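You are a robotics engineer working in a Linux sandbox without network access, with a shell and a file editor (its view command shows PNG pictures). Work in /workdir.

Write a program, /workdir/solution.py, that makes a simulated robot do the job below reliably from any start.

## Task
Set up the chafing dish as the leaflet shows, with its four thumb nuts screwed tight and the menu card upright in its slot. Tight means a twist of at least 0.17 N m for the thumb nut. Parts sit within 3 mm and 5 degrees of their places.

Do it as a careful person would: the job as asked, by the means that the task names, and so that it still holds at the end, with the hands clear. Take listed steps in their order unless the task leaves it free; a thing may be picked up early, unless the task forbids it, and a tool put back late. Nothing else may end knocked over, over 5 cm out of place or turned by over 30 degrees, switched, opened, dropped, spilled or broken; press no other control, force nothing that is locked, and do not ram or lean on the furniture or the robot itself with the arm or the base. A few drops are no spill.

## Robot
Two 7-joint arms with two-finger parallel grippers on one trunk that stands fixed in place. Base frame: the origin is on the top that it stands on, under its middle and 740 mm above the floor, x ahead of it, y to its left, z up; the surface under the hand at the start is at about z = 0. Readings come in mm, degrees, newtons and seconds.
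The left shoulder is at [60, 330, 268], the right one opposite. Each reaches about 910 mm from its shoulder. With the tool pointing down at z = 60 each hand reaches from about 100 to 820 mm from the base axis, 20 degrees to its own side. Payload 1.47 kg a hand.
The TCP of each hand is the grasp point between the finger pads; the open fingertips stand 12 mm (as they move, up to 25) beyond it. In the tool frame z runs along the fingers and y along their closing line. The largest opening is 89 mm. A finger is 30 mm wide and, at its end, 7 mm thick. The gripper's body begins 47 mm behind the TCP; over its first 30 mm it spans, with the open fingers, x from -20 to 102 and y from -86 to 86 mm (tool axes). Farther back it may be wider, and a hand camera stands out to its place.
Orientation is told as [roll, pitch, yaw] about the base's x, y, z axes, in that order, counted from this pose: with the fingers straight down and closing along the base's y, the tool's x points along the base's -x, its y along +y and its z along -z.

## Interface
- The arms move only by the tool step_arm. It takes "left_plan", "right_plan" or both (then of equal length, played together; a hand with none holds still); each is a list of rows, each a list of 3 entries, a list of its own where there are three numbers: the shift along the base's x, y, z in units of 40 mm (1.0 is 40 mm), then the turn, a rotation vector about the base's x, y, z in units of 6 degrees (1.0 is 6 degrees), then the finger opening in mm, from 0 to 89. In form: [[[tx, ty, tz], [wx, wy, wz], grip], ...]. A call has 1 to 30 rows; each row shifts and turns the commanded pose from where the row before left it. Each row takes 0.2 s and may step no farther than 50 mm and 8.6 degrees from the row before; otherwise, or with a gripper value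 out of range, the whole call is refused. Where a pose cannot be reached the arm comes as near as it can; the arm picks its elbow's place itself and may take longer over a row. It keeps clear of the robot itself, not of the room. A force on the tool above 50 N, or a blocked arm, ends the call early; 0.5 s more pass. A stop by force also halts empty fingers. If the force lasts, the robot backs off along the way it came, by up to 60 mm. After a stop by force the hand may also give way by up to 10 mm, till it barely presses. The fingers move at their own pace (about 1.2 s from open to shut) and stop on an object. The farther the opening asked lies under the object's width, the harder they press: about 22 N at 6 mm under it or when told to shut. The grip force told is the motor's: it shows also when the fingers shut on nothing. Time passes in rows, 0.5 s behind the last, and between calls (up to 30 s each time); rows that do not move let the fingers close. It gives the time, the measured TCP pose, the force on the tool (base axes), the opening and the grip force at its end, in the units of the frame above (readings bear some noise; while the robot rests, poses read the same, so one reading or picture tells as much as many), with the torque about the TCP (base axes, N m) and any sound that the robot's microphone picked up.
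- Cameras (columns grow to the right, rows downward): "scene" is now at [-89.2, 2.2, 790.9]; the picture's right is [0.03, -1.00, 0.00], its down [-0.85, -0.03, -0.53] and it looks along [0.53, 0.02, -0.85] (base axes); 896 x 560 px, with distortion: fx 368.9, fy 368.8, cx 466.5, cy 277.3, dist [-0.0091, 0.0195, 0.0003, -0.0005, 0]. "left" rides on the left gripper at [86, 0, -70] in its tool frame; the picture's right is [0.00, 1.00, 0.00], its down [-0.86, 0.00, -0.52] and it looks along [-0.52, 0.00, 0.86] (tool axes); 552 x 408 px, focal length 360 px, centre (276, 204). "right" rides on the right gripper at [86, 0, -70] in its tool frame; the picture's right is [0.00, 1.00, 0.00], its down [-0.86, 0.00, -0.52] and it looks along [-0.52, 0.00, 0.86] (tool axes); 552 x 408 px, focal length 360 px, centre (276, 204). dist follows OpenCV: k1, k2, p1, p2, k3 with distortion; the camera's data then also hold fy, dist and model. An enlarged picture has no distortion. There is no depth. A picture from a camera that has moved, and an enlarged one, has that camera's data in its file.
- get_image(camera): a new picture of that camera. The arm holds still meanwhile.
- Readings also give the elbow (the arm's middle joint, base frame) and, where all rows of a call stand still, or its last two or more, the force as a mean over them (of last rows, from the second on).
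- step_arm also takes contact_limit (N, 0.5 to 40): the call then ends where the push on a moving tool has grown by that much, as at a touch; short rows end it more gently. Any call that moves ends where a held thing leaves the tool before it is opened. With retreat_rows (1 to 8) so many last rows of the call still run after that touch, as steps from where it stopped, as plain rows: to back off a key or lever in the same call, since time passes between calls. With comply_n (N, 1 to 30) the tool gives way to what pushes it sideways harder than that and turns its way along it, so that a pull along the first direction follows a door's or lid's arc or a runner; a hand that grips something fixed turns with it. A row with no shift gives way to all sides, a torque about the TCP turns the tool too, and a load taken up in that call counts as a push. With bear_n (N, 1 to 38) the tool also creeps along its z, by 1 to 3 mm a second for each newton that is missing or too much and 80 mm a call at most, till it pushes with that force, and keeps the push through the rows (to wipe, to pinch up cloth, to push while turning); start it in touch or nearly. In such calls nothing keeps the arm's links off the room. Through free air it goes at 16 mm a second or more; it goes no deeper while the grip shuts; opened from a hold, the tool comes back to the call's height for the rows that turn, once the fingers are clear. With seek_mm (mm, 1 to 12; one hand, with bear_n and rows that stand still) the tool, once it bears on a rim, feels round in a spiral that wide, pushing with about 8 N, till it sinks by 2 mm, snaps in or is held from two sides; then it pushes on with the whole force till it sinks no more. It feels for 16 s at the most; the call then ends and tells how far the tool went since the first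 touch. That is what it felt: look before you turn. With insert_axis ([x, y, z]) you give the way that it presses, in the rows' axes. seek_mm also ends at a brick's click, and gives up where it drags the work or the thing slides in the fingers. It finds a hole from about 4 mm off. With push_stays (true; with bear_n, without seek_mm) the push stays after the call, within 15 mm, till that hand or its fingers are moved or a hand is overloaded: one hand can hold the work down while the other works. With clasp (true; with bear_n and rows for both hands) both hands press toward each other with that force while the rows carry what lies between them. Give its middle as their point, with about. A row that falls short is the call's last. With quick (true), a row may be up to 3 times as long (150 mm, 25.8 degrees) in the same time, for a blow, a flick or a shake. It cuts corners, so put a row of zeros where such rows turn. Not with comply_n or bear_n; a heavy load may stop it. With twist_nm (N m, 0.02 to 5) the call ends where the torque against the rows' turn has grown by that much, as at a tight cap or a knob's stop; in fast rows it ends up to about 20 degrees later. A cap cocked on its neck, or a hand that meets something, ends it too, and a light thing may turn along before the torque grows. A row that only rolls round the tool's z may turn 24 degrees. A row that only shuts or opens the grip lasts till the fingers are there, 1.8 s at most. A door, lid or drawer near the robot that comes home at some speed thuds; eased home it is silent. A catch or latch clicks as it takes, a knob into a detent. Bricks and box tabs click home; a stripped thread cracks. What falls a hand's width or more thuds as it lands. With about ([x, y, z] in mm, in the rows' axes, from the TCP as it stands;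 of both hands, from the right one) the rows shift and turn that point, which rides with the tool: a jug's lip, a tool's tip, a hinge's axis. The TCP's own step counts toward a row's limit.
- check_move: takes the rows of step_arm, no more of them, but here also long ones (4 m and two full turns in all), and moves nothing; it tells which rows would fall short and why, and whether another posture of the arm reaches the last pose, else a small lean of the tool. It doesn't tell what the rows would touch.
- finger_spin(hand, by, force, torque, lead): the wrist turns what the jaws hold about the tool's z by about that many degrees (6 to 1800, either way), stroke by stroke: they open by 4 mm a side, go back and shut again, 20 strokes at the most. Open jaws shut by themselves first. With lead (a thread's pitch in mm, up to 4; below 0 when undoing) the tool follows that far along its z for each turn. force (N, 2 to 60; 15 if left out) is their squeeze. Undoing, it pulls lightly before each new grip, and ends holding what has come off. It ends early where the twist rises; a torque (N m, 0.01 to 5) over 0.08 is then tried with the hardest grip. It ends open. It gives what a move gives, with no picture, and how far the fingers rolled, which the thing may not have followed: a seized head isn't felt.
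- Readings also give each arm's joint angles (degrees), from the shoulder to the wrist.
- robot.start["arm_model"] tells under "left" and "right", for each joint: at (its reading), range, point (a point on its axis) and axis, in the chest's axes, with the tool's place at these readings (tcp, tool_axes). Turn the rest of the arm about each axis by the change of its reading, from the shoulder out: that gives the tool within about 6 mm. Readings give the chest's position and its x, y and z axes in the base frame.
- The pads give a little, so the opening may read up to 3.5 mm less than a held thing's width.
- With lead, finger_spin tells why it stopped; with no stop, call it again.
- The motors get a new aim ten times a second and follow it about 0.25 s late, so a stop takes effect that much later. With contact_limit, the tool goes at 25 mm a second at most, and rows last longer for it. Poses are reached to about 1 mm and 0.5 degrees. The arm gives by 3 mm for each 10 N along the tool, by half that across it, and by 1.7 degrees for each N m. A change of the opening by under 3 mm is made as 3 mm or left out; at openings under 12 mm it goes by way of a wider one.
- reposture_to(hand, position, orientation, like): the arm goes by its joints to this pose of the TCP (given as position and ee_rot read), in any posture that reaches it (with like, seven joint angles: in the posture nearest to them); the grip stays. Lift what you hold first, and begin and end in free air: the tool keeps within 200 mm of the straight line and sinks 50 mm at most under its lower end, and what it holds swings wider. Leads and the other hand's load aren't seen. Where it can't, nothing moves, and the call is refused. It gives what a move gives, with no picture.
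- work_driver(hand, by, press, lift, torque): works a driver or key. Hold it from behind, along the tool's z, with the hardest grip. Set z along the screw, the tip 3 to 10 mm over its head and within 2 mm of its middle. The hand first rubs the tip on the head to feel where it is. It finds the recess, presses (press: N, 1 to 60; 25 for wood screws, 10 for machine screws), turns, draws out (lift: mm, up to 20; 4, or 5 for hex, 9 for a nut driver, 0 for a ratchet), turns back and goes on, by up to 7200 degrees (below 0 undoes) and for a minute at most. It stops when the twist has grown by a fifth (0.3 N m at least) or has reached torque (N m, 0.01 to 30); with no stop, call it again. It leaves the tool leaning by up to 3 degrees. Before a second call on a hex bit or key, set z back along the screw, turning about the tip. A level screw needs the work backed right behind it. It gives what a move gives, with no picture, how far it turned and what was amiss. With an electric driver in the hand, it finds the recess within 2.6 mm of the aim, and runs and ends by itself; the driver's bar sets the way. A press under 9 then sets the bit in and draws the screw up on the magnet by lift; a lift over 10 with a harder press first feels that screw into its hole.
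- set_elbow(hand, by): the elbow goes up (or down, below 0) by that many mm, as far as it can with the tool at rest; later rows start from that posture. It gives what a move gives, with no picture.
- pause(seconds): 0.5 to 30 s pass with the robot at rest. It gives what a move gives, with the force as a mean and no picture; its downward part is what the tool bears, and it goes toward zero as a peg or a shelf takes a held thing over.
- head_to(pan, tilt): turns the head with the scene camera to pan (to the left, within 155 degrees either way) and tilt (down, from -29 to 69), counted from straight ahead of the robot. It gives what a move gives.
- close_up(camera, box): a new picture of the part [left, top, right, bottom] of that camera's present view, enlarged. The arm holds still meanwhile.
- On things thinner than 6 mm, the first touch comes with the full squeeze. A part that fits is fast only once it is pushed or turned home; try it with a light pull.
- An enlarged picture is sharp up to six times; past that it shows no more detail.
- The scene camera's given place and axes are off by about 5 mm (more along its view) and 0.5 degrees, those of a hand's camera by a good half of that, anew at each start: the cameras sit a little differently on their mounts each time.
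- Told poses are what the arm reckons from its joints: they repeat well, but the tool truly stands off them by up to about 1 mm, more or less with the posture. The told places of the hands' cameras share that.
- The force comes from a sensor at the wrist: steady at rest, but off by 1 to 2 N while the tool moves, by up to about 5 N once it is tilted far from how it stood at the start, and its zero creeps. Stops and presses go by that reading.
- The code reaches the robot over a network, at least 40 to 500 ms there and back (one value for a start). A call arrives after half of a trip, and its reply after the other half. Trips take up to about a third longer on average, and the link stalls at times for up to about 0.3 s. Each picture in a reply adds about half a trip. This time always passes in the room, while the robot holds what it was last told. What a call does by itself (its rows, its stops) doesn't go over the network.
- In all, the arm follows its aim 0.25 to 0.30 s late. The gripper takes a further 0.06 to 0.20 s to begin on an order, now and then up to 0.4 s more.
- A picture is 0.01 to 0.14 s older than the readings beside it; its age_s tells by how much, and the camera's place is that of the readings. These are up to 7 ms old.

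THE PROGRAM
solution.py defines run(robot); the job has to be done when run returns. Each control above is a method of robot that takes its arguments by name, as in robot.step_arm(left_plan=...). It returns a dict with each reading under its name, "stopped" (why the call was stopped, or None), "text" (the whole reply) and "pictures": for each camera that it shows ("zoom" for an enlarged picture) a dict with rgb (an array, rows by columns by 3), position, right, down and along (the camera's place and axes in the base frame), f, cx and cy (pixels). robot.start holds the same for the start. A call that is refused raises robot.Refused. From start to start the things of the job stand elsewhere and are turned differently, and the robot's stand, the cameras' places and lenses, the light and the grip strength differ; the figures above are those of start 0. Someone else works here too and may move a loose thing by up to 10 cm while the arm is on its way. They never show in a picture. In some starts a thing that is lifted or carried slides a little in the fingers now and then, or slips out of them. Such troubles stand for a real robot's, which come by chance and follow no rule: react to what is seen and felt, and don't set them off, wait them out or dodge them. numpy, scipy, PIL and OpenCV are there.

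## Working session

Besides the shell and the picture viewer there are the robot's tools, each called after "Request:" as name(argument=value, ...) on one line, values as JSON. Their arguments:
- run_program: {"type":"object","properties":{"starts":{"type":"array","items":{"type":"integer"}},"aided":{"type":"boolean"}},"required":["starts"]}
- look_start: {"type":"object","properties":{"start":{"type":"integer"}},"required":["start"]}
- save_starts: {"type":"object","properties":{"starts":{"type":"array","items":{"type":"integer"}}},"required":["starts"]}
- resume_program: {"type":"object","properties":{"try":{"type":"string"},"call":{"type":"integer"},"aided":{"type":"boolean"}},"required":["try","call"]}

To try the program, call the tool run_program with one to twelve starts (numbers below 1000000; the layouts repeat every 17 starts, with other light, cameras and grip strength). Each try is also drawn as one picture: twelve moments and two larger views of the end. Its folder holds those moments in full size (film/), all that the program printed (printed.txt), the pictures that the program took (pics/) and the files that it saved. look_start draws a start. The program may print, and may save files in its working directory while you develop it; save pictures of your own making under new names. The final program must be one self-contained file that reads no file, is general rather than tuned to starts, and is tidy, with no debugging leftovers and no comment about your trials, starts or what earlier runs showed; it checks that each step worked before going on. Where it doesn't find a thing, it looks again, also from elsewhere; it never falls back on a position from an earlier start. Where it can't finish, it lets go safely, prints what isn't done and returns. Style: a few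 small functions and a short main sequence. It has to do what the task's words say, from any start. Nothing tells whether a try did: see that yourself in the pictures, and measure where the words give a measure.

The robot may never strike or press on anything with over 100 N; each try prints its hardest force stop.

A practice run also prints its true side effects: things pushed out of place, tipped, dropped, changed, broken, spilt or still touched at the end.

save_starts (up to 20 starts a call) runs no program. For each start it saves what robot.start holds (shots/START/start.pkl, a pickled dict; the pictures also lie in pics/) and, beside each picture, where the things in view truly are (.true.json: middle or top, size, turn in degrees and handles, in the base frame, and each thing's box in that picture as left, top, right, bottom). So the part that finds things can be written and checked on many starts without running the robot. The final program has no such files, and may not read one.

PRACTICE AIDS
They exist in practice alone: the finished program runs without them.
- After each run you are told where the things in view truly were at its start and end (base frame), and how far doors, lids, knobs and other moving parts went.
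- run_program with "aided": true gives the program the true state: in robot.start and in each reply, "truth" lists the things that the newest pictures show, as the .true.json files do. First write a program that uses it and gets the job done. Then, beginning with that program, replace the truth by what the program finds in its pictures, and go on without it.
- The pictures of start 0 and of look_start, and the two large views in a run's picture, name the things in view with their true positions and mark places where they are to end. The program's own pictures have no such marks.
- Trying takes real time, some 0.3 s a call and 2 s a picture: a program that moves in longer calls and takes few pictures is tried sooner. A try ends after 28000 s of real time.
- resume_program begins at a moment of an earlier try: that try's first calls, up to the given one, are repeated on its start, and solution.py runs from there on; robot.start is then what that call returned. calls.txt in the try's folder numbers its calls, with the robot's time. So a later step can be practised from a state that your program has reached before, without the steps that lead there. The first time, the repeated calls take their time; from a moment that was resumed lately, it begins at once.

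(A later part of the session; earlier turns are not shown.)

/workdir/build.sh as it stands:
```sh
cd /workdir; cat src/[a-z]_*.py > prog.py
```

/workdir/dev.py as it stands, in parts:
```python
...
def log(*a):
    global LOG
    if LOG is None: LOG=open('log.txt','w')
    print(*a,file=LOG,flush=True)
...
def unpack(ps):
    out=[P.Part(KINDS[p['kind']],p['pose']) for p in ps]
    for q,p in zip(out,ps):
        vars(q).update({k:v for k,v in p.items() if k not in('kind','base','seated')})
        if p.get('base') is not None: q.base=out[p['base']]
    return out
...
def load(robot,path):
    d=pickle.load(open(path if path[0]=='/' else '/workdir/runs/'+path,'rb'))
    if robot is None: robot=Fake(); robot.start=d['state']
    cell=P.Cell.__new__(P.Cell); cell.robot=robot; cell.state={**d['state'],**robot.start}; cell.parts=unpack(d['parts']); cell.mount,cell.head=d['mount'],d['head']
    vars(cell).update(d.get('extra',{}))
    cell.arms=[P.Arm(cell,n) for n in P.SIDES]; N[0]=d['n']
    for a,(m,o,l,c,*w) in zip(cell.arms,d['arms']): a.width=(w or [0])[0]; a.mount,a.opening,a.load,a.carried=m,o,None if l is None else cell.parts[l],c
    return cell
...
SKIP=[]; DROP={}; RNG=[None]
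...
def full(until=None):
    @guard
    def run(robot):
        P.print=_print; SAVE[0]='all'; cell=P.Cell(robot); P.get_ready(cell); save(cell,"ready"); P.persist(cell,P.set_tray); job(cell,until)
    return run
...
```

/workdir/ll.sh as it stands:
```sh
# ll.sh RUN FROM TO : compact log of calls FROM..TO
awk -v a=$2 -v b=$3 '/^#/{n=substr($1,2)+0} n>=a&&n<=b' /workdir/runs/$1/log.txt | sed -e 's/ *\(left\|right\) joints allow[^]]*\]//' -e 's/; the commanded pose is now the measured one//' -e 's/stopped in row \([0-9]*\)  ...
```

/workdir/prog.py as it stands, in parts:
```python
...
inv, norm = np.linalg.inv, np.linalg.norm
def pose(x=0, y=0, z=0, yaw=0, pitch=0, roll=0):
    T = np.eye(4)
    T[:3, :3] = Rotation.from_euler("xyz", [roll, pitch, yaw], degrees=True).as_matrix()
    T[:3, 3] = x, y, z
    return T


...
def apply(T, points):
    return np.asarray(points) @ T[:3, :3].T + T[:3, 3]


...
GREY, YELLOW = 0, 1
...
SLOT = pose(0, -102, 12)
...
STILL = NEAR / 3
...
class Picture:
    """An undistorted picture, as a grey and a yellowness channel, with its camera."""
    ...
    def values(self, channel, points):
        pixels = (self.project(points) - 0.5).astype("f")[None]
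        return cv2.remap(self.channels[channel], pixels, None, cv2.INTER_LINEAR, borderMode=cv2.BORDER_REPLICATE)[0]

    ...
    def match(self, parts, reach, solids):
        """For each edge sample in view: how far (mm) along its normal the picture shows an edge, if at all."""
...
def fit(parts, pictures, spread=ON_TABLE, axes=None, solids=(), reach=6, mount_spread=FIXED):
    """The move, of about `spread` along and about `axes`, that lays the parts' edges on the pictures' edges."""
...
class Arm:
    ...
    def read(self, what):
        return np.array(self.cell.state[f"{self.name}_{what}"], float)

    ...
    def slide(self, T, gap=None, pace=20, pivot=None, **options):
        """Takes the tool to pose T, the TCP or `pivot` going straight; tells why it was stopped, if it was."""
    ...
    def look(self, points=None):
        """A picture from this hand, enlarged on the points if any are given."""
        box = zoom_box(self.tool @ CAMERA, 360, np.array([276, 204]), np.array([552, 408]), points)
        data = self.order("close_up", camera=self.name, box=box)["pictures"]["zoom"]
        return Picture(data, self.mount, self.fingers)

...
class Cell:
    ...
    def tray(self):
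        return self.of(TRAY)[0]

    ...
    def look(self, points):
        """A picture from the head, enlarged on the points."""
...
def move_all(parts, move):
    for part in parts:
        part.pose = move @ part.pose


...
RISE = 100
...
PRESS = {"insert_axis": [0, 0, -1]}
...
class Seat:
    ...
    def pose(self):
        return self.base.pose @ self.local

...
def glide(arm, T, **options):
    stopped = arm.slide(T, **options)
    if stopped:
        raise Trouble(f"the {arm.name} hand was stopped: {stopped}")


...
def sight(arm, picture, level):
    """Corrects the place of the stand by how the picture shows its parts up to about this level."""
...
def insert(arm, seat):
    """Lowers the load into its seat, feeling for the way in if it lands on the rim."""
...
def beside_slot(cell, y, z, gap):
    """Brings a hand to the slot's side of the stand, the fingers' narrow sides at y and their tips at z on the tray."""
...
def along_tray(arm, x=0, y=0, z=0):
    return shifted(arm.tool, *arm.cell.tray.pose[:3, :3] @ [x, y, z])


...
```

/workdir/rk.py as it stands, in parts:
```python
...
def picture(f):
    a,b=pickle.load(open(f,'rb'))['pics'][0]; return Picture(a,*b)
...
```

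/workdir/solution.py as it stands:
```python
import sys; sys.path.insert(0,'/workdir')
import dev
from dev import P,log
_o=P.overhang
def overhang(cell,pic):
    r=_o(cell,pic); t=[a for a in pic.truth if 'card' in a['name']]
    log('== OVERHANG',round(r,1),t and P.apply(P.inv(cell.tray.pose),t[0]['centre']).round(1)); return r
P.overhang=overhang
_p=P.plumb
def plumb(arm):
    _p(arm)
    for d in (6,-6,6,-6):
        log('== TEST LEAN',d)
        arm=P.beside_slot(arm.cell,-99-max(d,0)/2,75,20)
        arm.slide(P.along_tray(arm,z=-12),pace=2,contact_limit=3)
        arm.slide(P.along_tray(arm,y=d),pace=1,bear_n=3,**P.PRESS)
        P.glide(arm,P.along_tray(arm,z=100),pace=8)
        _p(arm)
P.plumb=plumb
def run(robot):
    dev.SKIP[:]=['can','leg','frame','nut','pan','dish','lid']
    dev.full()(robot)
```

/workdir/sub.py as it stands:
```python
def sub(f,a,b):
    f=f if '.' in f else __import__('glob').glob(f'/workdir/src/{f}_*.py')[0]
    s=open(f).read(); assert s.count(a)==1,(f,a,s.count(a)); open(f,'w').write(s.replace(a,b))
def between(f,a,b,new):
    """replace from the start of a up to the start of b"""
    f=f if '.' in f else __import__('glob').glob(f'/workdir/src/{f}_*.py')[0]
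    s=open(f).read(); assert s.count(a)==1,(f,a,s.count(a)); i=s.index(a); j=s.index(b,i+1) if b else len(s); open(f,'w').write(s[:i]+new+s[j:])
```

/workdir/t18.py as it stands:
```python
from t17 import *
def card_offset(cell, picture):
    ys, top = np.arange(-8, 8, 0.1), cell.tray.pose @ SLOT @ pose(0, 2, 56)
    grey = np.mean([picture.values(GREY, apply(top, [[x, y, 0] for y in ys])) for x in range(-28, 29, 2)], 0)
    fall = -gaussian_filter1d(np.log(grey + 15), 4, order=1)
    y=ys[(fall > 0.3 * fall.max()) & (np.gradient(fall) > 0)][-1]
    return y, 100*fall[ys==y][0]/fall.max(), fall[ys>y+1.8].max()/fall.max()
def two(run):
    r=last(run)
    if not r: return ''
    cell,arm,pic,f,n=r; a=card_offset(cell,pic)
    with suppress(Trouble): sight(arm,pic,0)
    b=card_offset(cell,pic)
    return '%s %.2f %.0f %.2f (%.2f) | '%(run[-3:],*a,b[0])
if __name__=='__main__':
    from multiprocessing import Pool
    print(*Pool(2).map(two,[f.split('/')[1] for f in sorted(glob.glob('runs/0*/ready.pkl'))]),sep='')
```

```bash
cd /workdir; cp solution_051.py solution.py; for r in 271 273; do grep "^==" runs/052_start$r/log.txt | sed 's/== //; s/OVERHANG/O/' | cut -c1-60 | tr '\n' ';' | cut -c1-1500; echo; done; n=$(grep -B3 -m1 "TEST LEAN" runs/052_start271/log.txt | grep -o "^#[0-9]*" | tr -d '#'); W=190 sh ll.sh 052_start271 $n $((n+18))
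```

```text
SAVED ready at call 46;PLAN menu card left 25 (0.0 0.0 70.6|0.0 0.0 0.0) [ 22.  25.;PLAN menu card left 21 (2.0 0.0 73.1|0.0 12.0 0.0) [ 20.  17;PLAN menu card left 12 (2.0 0.0 70.1|0.0 12.0 0.0) [ 20.  17;SAVED card at call 47;PLAN menu card left 11 (2.0 0.0 70.1|0.0 12.0 0.0) [ 20.  17;PLAN menu card left 11 (2.0 0.0 70.1|0.0 12.0 0.0) [ 20.  17;PLAN menu card left 12 (2.0 0.0 70.1|0.0 12.0 0.0) [ 20.  17;PLAN menu card left 11 (2.0 0.0 70.1|0.0 12.0 0.0) [ 20.  17;O -6.5 [  -0.1 -100.1   40. ];O -2.8 [ -0.7 -97.8  40. ];O -2.6 [ -0.9 -98.   40. ];O -2.6 [ -1.  -97.8  40. ];PRINT Trying again: the menu card keeps leaning;PLACES menu card lost [610. -11.  40.] [[572, -14, 10], [650;MAKE menu card [572. -14.  10.] 3 q0.63 [597.1 -15.4  33.3] ;PLAN menu card left 11 (2.0 0.0 70.1|0.0 12.0 0.0) [ 28.  41;PLAN menu card left 11 (2.0 0.0 70.1|0.0 12.0 0.0) [ 28.  41;PLAN menu card left 11 (2.0 0.0 70.1|0.0 12.0 0.0) [ 28.  41;PLAN menu card left 11 (2.0 0.0 70.1|0.0 12.0 0.0) [ 28.  41;PRINT Trying again: the menu card is not where it should be;PLACES menu card lost [602.  -8.  33.] [[578, -12, 10], [653;MAKE menu card [578. -12.  10.] 3 q0.58 [600.3 -13.   35.4] ;MAKE menu card [653. -11.  10.] 3 q0.87 [606.9 -15.   39.3] ;O -6.0 [ -0.9 -99.5  40. ];O -2.7 [ -0.9 -97.9  40. ];O -2.6 [ -1.2 -97.8  40. ];O -2.6 [ -1.1 -97.8  40. ];PRINT Trying again: the menu card keeps leaning;PLACES menu card lost [609. -11.  40.] [[572, -15, 10], [648;MAKE menu card [572. -15.  10.] 3 q0.66 [59

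SAVED ready at call 48;NO PLAN menu card (656.6 106.6 21.0|15.0 0.0 88.3) 0.0;NO PLAN menu card (656.6 106.6 21.4|17.0 0.0 88.3) 0.0;NO PLAN menu card (656.6 106.6 21.7|19.0 0.0 88.3) 0.0;NO PLAN menu card (656.6 106.6 21.0|15.0 0.0 88.3) 0.0;NO PLAN menu card (656.6 106.6 21.4|17.0 0.0 88.3) 0.0;NO PLAN menu card (656.6 106.6 21.7|19.0 0.0 88.3) 0.0;PLAN menu card left 37 (2.0 0.0 73.1|0.0 12.0 0.0) [  7.  39;PLAN menu card left 34 (2.0 0.0 70.1|0.0 12.0 0.0) [  7.  39;PLAN menu card left 56 (3.9 0.0 74.5|0.0 24.0 0.0) [  3.  38;PLAN burner tray left 0 (0.0 0.0 35.6|0.0 0.0 90.0) [ 24.  1;SAVED card at call 76;PLAN menu card left 13 (0.0 0.0 67.6|0.0 0.0 180.0) [ 11.  4;PLAN menu card left 23 (2.0 0.0 70.1|0.0 12.0 0.0) [  7.  39;PLAN menu card left 38 (5.6 0.0 71.7|0.0 36.0 0.0) [  -1.   ;PLAN menu card left 13 (0.0 0.0 67.6|0.0 0.0 180.0) [ 11.  4;O -6.9 [   0. -102.   40.];O -3.1 [ -0.6 -99.5  40. ];O -3.2 [ -0.2 -99.6  40. ];O -3.1 [   0.4 -100.    40. ];PRINT Trying again: the menu card keeps leaning;PLACES menu card lost [620. 107.  40.] [[667, 153, 10], [594;MAKE menu card [667. 153.  10.] 3 q0.52 [615.6 113.2  35.1] ;MAKE menu card [594.  27.  10.] 3 NONE truth ((617.0, 108.0,;MAKE menu card [519. 170.  10.] 3 NONE truth ((617.0, 108.0,;MAKE menu card [509.  62.  10.] 3 NONE truth ((617.0, 108.0,;MAKE menu card [654. 240.  10.] 3 q0.46 [596.4 231.6  23.4] ;MAKE menu card [620. 107.  40.] 3 q0.83 [620.6 108.   40.9] ;O -7.3 [  -0.5 -102.2   40. ];O -2.9 [  -0.5 -100.1
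```

```bash
cd /workdir && for r in 271 273; do grep -B3 -m2 "OVERHANG" runs/052_start$r/log.txt | grep -o "^#[0-9]* close_up" | tr '\n' ' '; done; echo; n=$(grep -B3 -m1 "OVERHANG" runs/052_start271/log.txt | grep -o "^#[0-9]*" | tail -1 | tr -d '#'); W=190 sh ll.sh 052_start271 $n $((n+9)); cat > t20.py <<'E'
"""pictures in which a dev run measured the card's overhang"""
import dev,re,pickle,glob
from prog import *
def cases(run):
    n=None
    for l in open(f'runs/{run}/log.txt'):
        if m:=re.match(r'#(\d+) close_up',l): n=int(m[1])
        if 'OVERHANG' in l:
            r=pickle.load(open(glob.glob(f'runs/{run}/o/{n:04d}_tray.pkl')[0],'rb')); d,a=r['pics'][0]; pic=Picture(d,*a); parts=dev.unpack(r['parts'])
            f=fit(parts,[pic],STILL,reach=2.5); move_all(parts,f.move)
            class C: tray=parts[0]
            yield n,C,pic,l.split('OVERHANG')[1].strip()
if __name__=='__main__':
    ims=[]
    for run in ('052_start271','052_start273'):
        for n,C,pic,l in list(cases(run))[:2]: ims.append(pic.im[60:260,130:430])
    cv2.imwrite('v/a.png',np.hstack(ims))
E
python t20.py
```

```text
#92 close_up #100 close_up #117 close_up #125 close_up 
#92 pic left
 fit burner tray 1 OK q0.91 n158 (543.3 -88.4 -0.0|0.0 0.0 139.8) d [ 0.02 0.02 -0. ] [-0. 0. 0.] err[ 1.4 1. -0. ] yaw-0.2 tilt0
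== OVERHANG -6.5 [ -0.1 -100.1 40. ]
#93 rep left [30 39 0 73 0 68 80]  -> t187.0 [620.6 2.6 159.9] [-0.1 0.0 -130.0] F [0.1 0.0 -0.1] gap 49.9 0.2
#94 l=1x[0 0 0 0 0 0] g20  -> t188.6 [620.2 2.5 159.9] [-0.1 0.0 -130.0] F [-0.2 0.2 -0.1] gap 20.1 0.0
#95 pic left
 fit burner tray 1 OK q0.87 n125 (543.2 -88.3 -0.0|0.0 0.0 139.8) d [-0.11 0.16 -0. ] [-0. 0. -0.02] err[ 1.3 1.1 -0. ] yaw-0.2 tilt0
#96 l=3x[ -0.2 0.1 -59.9 -0.1 -0.1 -0.2] g20 contact_limit=4  -> t192.1 [619.7 2.6 99.7] [-0.1 0.0 -130.5] F [0.2 0.3 0.0] gap 20.1 0.0
#97 l=6x[ -0. -0. -12. 0. 0. 0.] g20 contact_limit=3  -> t194.1 [620.0 2.6 87.2] [-0.1 0.0 -130.5] F [0.3 -0.2 0.1] gap 20.1 0.1
#98 l=7x[-4.2 -5. 0. 0. 0. 0. ] g20 bear_n=3 insert_axis=[0 0 -1]  -> t196.3 [617.0 -1.0 78.6] [0.1 0.1 -130.4] F [1.8 2.0 1.9] gap 20.1 0.0
#99 l=13x[ 0. 0. 100. 0. 0. 0.] g20  -> t199.6 [614.8 -2.3 176.9] [0.0 0.0 -130.5] F [0.2 -0.3 -0.2] gap 20.1 0.1
#100 pic left
 fit burner tray 1 OK q0.88 n133 (543.3 -88.3 -0.0|0.0 0.0 139.8) d [ 0.1 0.01 -0. ] [-0. 0. -0.01] err[ 1.4 1.1 -0. ] yaw-0.2 tilt0
== OVERHANG -2.8 [ -0.7 -97.8 40. ]
#101 rep left [31 39 0 73 0 68 80]  -> t201.0 [618.1 0.0 160.1] [0.0 0.0 -130.5] F [-0.3 -0.2 0.1] gap 20.1 0.0
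```

View /workdir/v/a.png

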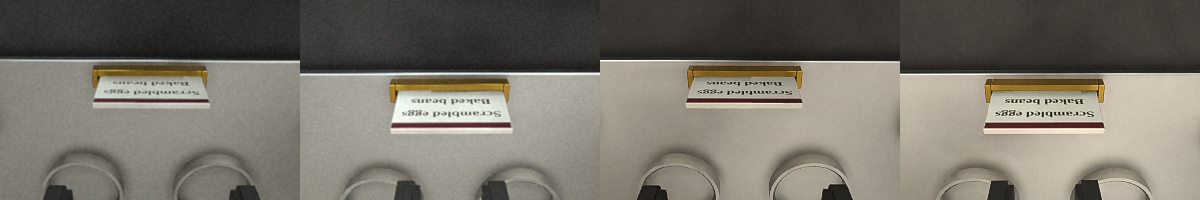

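```bash
cd /workdir && python - <<'E'
s=open('t18.py').read()
a=s.index('def card_offset'); b=s.index('def two')
s=s[:a]+'''def card_offset(cell, picture):
    ys, edge = np.arange(-7, 7, 0.1), cell.tray.pose @ SLOT @ pose(0, -2, 49)
    grey = np.mean([picture.values(GREY, apply(edge, [[x, y, 0] for y in ys])) for x in range(-30, 31, 2)], 0)
    fall = -gaussian_filter1d(grey, 4, order=1)
    y=ys[((fall > 0.6 * fall.max()) & (np.gradient(fall) < 0)).argmax()]
    return y, 100*fall[ys==y][0]/fall.max(), fall[ys<y-1.8].max(initial=0)/fall.max()
'''+s[b:]+'''
    import t20
    for run in ('052_start271','052_start273'):
        for n,C,pic,l in list(t20.cases(run))[:6]: print(n,np.round(card_offset(C,pic),2),l)
'''
open('t18.py','w').write(s)
E
export OMP_NUM_THREADS=1; python t18.py
```

```text
225 0.50 99 0.34 (0.50) | 226 1.20 100 0.20 (1.20) | 227 0.50 100 0.30 (0.50) | 228 4.10 98 0.31 (4.10) | 229 0.50 99 0.24 (0.50) | 233 0.30 100 0.37 (0.40) | 234 0.70 100 0.25 (0.70) | 235 0.40 100 0.31 (0.40) | 248 0.70 99 0.25 (0.70) | 250 1.00 100 0.01 (1.00) | 251 0.50 100 0.31 (0.50) | 252 0.20 100 0.36 (0.20) | 254 0.60 99 0.40 (0.60) | 255 0.80 100 0.34 (0.80) | 257 0.50 100 0.27 (0.50) | 258 0.40 99 0.29 (0.40) | 259 -0.10 100 0.43 (-0.10) | 260 1.30 98 0.00 (1.30) | 261 0.10 100 0.30 (0.10) | 262 1.00 100 0.27 (1.00) | 263 0.70 99 0.29 (0.70) | 265 0.70 100 0.46 (0.70) | 266 1.10 100 0.32 (1.10) | 267 0.90 99 0.23 (0.90) | 269 0.80 100 0.35 (0.70) | 271 4.40 100 0.35 (4.40) | 272 -0.20 99 0.28 (-0.20) | 273 0.20 99 0.30 (0.20) | 274 1.20 100 0.29 (1.20) | 275 0.70 100 0.25 (0.70) | 276 0.80 99 0.31 (0.80) | 277 1.80 100 0.00 (1.80) | 278 4.50 100 0.24 (4.50) | 279 0.40 99 0.36 (0.40) | 280 0.10 100 0.31 (0.10) | 281 0.70 100 0.21 (0.70) | 
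92 [ 0.5 99.9  0.3] -6.5 [  -0.1 -100.1   40. ]
100 [ 4.8 99.4  0.3] -2.8 [ -0.7 -97.8  40. ]
108 [  4.8 100.    0.3] -2.6 [ -0.9 -98.   40. ]
116 [  4.8 100.    0.3] -2.6 [ -1.  -97.8  40. ]
189 [ 1.  99.9  0.3] -6.0 [ -0.9 -99.5  40. ]
197 [ 4.8 99.8  0.2] -2.7 [ -0.9 -97.9  40. ]
117 [ 0.1 99.3  0.4] -6.9 [   0. -102.   40.]
125 [  4.5 100.    0.3] -3.1 [ -0.6 -99.5  40. ]
133 [ 4.4 99.8  0.2] -3.2 [ -0.2 -99.6  40. ]
141 [ 4.5 99.4  0.4] -3.1 [   0.4 -100.    40. ]
230 [-0.1 97.6  0.3] -7.3 [  -0.5 -102.2   40. ]
238 [  4.5 100.    0.4] -2.9 [  -0.5 -100.1   40. ]
```

```bash
cd /workdir && PYTHONPATH=. python - <<'E'
from sub import *
between('h','def overhang(','def put_card','''def overhang(cell, picture):
    """How far the card leans toward the stand at the lower edge of the dark stripe along its top."""
    ys, edge = np.arange(-7, 7, 0.1), cell.tray.pose @ SLOT @ pose(0, -2, 50)
    grey = np.mean([picture.values(GREY, apply(edge, [[x, y, 0] for y in ys])) for x in range(-30, 31, 2)], 0)
    fall = -gaussian_filter1d(grey, 4, order=1)
    return min(ys[(fall > 0.65 * fall.max()) & (np.gradient(fall) < 0)], default=0)


def plumb(arm):
    """If the card leans on a wall of its slot, strokes its top just so far that it drops back upright."""
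    for _ in range(4):
        picture = arm.look()
        sight(arm, picture, 0)
        off = overhang(arm.cell, picture)
        if abs(off) < 2.2:
            return
        arm = beside_slot(arm.cell, -94, 75, 20)
        if arm.slide(along_tray(arm, z=-13), pace=2, contact_limit=3):
            arm.slide(along_tray(arm, y=-3 * np.sign(off)), pace=0.5, bear_n=2, **PRESS)
        glide(arm, along_tray(arm, z=RISE), pace=8)
    print("The menu card may still lean in its slot")


''')
E
sh build.sh
cat > solution.py <<'E'
import sys; sys.path.insert(0,'/workdir')
import dev
from dev import P,log
_o=P.overhang
def overhang(cell,pic):
    r=_o(cell,pic); t=[a for a in pic.truth if 'card' in a['name']]
    log('== OVERHANG',round(r,1),t and P.apply(P.inv(cell.tray.pose),t[0]['centre']).round(1)); return r
P.overhang=overhang
_p=P.plumb
def plumb(arm):
    _p(arm)
    for d in (5.5,-5.5,5.5,-5.5):
        log('== TEST LEAN',d)
        arm=P.beside_slot(arm.cell,-96,75,20)
        arm.slide(P.along_tray(arm,z=-12),pace=2,contact_limit=3)
        arm.slide(P.along_tray(arm,y=d),pace=1,bear_n=2,**P.PRESS)
        P.glide(arm,P.along_tray(arm,z=100),pace=8)
        _p(arm)
P.plumb=plumb
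def run(robot):
    dev.SKIP[:]=['can','leg','frame','nut','pan','dish','lid']
    dev.full()(robot)
E
```

```text
(no output)
```

Request:
run_program(starts=[271,273], aided=true)

```text
start 271: the program ran to its end; ended at 287 s after 155 calls; force stops 0; side effects: none; picture: runs/053_start271/film.png
truly, at the start (base frame, mm): burner tray middle [549.0, -81.0, 17.0], turned 140.0 degrees; square leg middle [789.0, -56.0, 66.0], turned 137.0 degrees; square leg middle [753.0, -22.0, 66.0], turned 137.0 degrees; square leg middle [716.0, 13.0, 66.0], turned 137.0 degrees; square leg middle [679.0, 47.0, 66.0], turned 137.0 degrees; fuel can middle [434.0, 281.0, 21.0], turned 145.0 degrees; fuel can middle [319.0, 341.0, 21.0], turned 140.0 degrees; pan frame middle [903.0, -270.0, 6.0], turned 133.0 degrees; water pan middle [710.0, -404.0, 35.0], turned 133.0 degrees; food dish middle [298.0, 32.0, 32.0], turned -131.0 degrees; dish lid middle [388.0, 115.0, 16.0], turned -135.0 degrees; food dish middle [122.0, 143.0, 32.0], turned -116.0 degrees; dish lid middle [237.0, 267.0, 16.0], turned -145.0 degrees; menu card middle [610.0, 111.0, 33.0], turned 137.0 degrees; thumb nut middle [533.0, 192.0, 10.0], turned 161.0 degrees; thumb nut middle [488.0, 219.0, 10.0], turned 156.0 degrees
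truly, at the end (base frame, mm): burner tray middle [549.0, -81.0, 17.0], turned 140.0 degrees; square leg middle [789.0, -56.0, 66.0], turned 137.0 degrees; square leg middle [753.0, -22.0, 66.0], turned 137.0 degrees; square leg middle [716.0, 13.0, 66.0], turned 137.0 degrees; square leg middle [679.0, 47.0, 66.0], turned 137.0 degrees; fuel can middle [434.0, 281.0, 21.0], turned 145.0 degrees; fuel can middle [319.0, 341.0, 21.0], turned 140.0 degrees; pan frame middle [903.0, -270.0, 6.0], turned 133.0 degrees; water pan middle [710.0, -404.0, 35.0], turned 133.0 degrees; food dish middle [298.0, 32.0, 32.0], turned -131.0 degrees; dish lid middle [388.0, 115.0, 16.0], turned -135.0 degrees; food dish middle [122.0, 143.0, 32.0], turned -116.0 degrees; dish lid middle [237.0, 267.0, 16.0], turned -145.0 degrees; menu card middle [607.0, -11.0, 40.0], turned 140.0 degrees; thumb nut middle [533.0, 192.0, 10.0], turned 161.0 degrees; thumb nut middle [488.0, 219.0, 10.0], turned 156.0 degrees

start 273: the program ran to its end; ended at 297 s after 184 calls; force stops 0; side effects: none; picture: runs/053_start273/film.png
truly, at the start (base frame, mm): burner tray middle [567.0, 108.0, 17.0], turned 88.0 degrees; square leg middle [734.0, -37.0, 66.0], turned 95.0 degrees; square leg middle [730.0, 13.0, 66.0], turned 95.0 degrees; square leg middle [726.0, 63.0, 66.0], turned 95.0 degrees; square leg middle [722.0, 113.0, 66.0], turned 95.0 degrees; fuel can middle [759.0, 442.0, 21.0], turned 99.0 degrees; fuel can middle [719.0, 533.0, 21.0], turned 85.0 degrees; pan frame middle [691.0, -251.0, 6.0], turned 90.0 degrees; water pan middle [481.0, -203.0, 35.0], turned 89.0 degrees; food dish middle [474.0, 360.0, 32.0], turned -167.0 degrees;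 dish lid middle [606.0, 357.0, 16.0], turned -180.0 degrees; food dish middle [416.0, 528.0, 32.0], turned -175.0 degrees; dish lid middle [587.0, 541.0, 16.0], turned -169.0 degrees; menu card middle [714.0, 208.0, 33.0], turned 95.0 degrees; thumb nut middle [761.0, 310.0, 10.0], turned 80.0 degrees; thumb nut middle [686.0, 419.0, 10.0], turned 79.0 degrees
truly, at the end (base frame, mm): burner tray middle [528.0, 109.0, 17.0], turned 88.0 degrees; square leg middle [734.0, -37.0, 66.0], turned 95.0 degrees; square leg middle [730.0, 13.0, 66.0], turned 95.0 degrees; square leg middle [726.0, 63.0, 66.0], turned 95.0 degrees; square leg middle [722.0, 113.0, 66.0], turned 95.0 degrees; fuel can middle [759.0, 442.0, 21.0], turned 99.0 degrees; fuel can middle [719.0, 533.0, 21.0], turned 85.0 degrees; pan frame middle [691.0, -251.0, 6.0], turned 90.0 degrees; water pan middle [481.0, -203.0, 35.0], turned 89.0 degrees; food dish middle [474.0, 360.0, 32.0], turned -167.0 degrees; dish lid middle [606.0, 357.0, 16.0], turned -180.0 degrees; food dish middle [416.0, 528.0, 32.0], turned -175.0 degrees; dish lid middle [587.0, 541.0, 16.0], turned -169.0 degrees; menu card middle [619.0, 107.0, 40.0], turned 88.0 degrees; thumb nut middle [761.0, 310.0, 10.0], turned 80.0 degrees; thumb nut middle [686.0, 419.0, 10.0], turned 79.0 degrees
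```

```bash
cd /workdir; cp solution.py cardtest.py; cp solution_051.py solution.py; for r in 271 273; do grep "^==" runs/053_start$r/log.txt | grep -v PLAN| sed 's/== //; s/OVERHANG/O/' | cut -c1-60 | tr '\n' ';' | cut -c1-900; echo; done; n=$(grep -B3 -m2 "OVERHANG" runs/053_start271/log.txt | grep -o "^#[0-9]*" | tail -1 | tr -d '#'); W=190 sh ll.sh 053_start271 $((n+4)) $((n+7))
```

```text
SAVED ready at call 46;SAVED card at call 47;O -0.5 [   1.1 -100.4   40. ];TEST LEAN 5.5;O 4.4 [  0.2 -98.1  40. ];O 0.7 [  0.3 -99.4  40. ];TEST LEAN -5.5;O -3.4 [   0.8 -101.6   40. ];O 1.2 [   0.7 -100.1   40. ];TEST LEAN 5.5;O 4.3 [  0.2 -98.   40. ];O -0.5 [   0.8 -100.3   40. ];TEST LEAN -5.5;O -3.9 [  -0.1 -102.4   40. ];O 1.0 [  0.2 -99.4  40. ];DONE menu card call 153 t 280.8;

SAVED ready at call 48;SAVED card at call 76;O 3.2 [ -0.1 -99.7  40. ];O -1.2 [  -0.2 -101.7   40. ];TEST LEAN 5.5;O 3.9 [ -0.1 -99.6  40. ];O 0.3 [   0.  -101.7   40. ];TEST LEAN -5.5;O -4.0 [  -0.1 -103.5   40. ];O -0.1 [   0.  -101.3   40. ];TEST LEAN 5.5;O 4.0 [ -0.2 -99.7  40. ];O 1.1 [  -0.  -100.7   40. ];TEST LEAN -5.5;O 0.5 [   0.1 -101.6   40. ];DONE menu card call 182 t 293.6;

#101 l=4x[ -0.1 -0.1 -60. -0. 0. -0.1] g20 contact_limit=4  -> t192.3 [613.8 -4.6 99.4] [-0.1 0.0 -130.0] F [-0.1 0.2 -0.1] gap 20.1 0.1
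#102 l=7x[ -0. -0. -13. 0. 0. 0.] g20 contact_limit=3  -> t194.6 [614.0 -4.8 91.5] [0.0 0.0 -130.0] F [0.0 0.3 0.5] gap 20.1 0.1 STOP7 touch; the commanded pose now lies on the row's line as
#103 l=7x[ 1.9 2.3 -0. 0. 0. 0. ] g20 bear_n=2 insert_axis=[0 0 -1]  -> t196.7 [616.2 -2.1 91.5] [0.0 0.0 -130.0] F [-0.1 0.8 2.9] gap 19.5 0.0
#104 l=13x[ 0. 0. 100. 0. 0. 0.] g20  -> t200.1 [615.5 -1.8 190.0] [0.0 0.0 -130.0] F [0.1 0.0 -0.1] gap 20.1 0.1
```

```bash
cd /workdir && sh build.sh && cp prog.py solution.py && cp prog.py solution_054.py && rm -rf src_054 && cp -r src src_054 && awk 'length>120' solution.py | wc -l && python -m pyflakes solution.py 2>/dev/null; export OMP_NUM_THREADS=1; timeout 400 python fake.py 1 2>&1 | tail -5 | cut -c1-300
```

```text
0
    for l in Pool(2,maxtasksperchild=1).imap(whole,map(int,a or [0,1,3,4,5,6,7,8,9,10,11,12,13,16])): print(l,flush=True)
             ~~~~~~~~~~~~~~~~~~~~~~~~~~~~~~~^^^^^^^^^^^^^^^^^^^^^^^^^^^^^^^^^^^^^^^^^^^^^^^^^^^^^^^^
    raise value
AttributeError: 'Pic' object has no attribute 'values'
```

```bash
cd /workdir && grep -n "P\.[a-z_]*=\|P\.[a-z_]* =" fake.py | cut -c1-160 | head; sed -i '0,/^def whole/s//P.overhang=lambda *a,c=iter([4,0]*99):next(c)\ndef whole/' fake.py; export OMP_NUM_THREADS=1; timeout 500 python fake.py 2>&1 | tail -15 | cut -c1-200
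```

```text
40:    P.refit=lambda *a,**k:Fit(EYE,1,99,EYE); P.in_plain_view=P.check_way_up=P.aligned=P.sight=P.check_load=lambda *a,**k:None
41:    P.review=lambda cell:[setattr(p,'lost',False) for p in cell.parts]; P.complete=lambda *a:None
42:    if not hasattr(P,'_approach'): P._approach=P.approach
45:    P.approach=approach; P.lower=lower
46:    if not hasattr(P,'_centre'): P._centre=P.centre
50:    P.centre=centre
51:    if not hasattr(P,'_ease'): P._ease=P.ease
56:    P.ease=ease
57:    if not hasattr(P,'_view'): P._view=P.Arm.viewpoint
64:    if not hasattr(P,'_lift'): P._lift=P.lift
8: 17
   tray (45, 'travel') calls13 9s ['cost 1014>31']
   frame (7, 'slide') calls30 13s ['cost 87>87', 'side120', 'side240']
   pan (26, 'travel') calls32 25s ['cost 59>12', 'nudges0']
9: 17
   frame (16, 'slide') calls38 20s ['cost 49>30', 'side120', 'side240']
   pan (45, 'travel') calls21 1s ['nudges0']
10: 17
   tray (45, 'travel') calls13 10s ['cost 1014>31']
   frame (10, 'slide') calls56 54s ['cost 223>52', 'cost 70>0', 'side120', 'side240']
   pan (38, 'slide') calls21 1s ['nudges0']
11: 17
   leg (13, 'slide') calls16 1s []
   frame (13, 'slide') calls46 53s ['cost 122>29', 'cost 86>0', 'side120']
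   pan (34, 'travel') calls21 1s ['nudges0']
```

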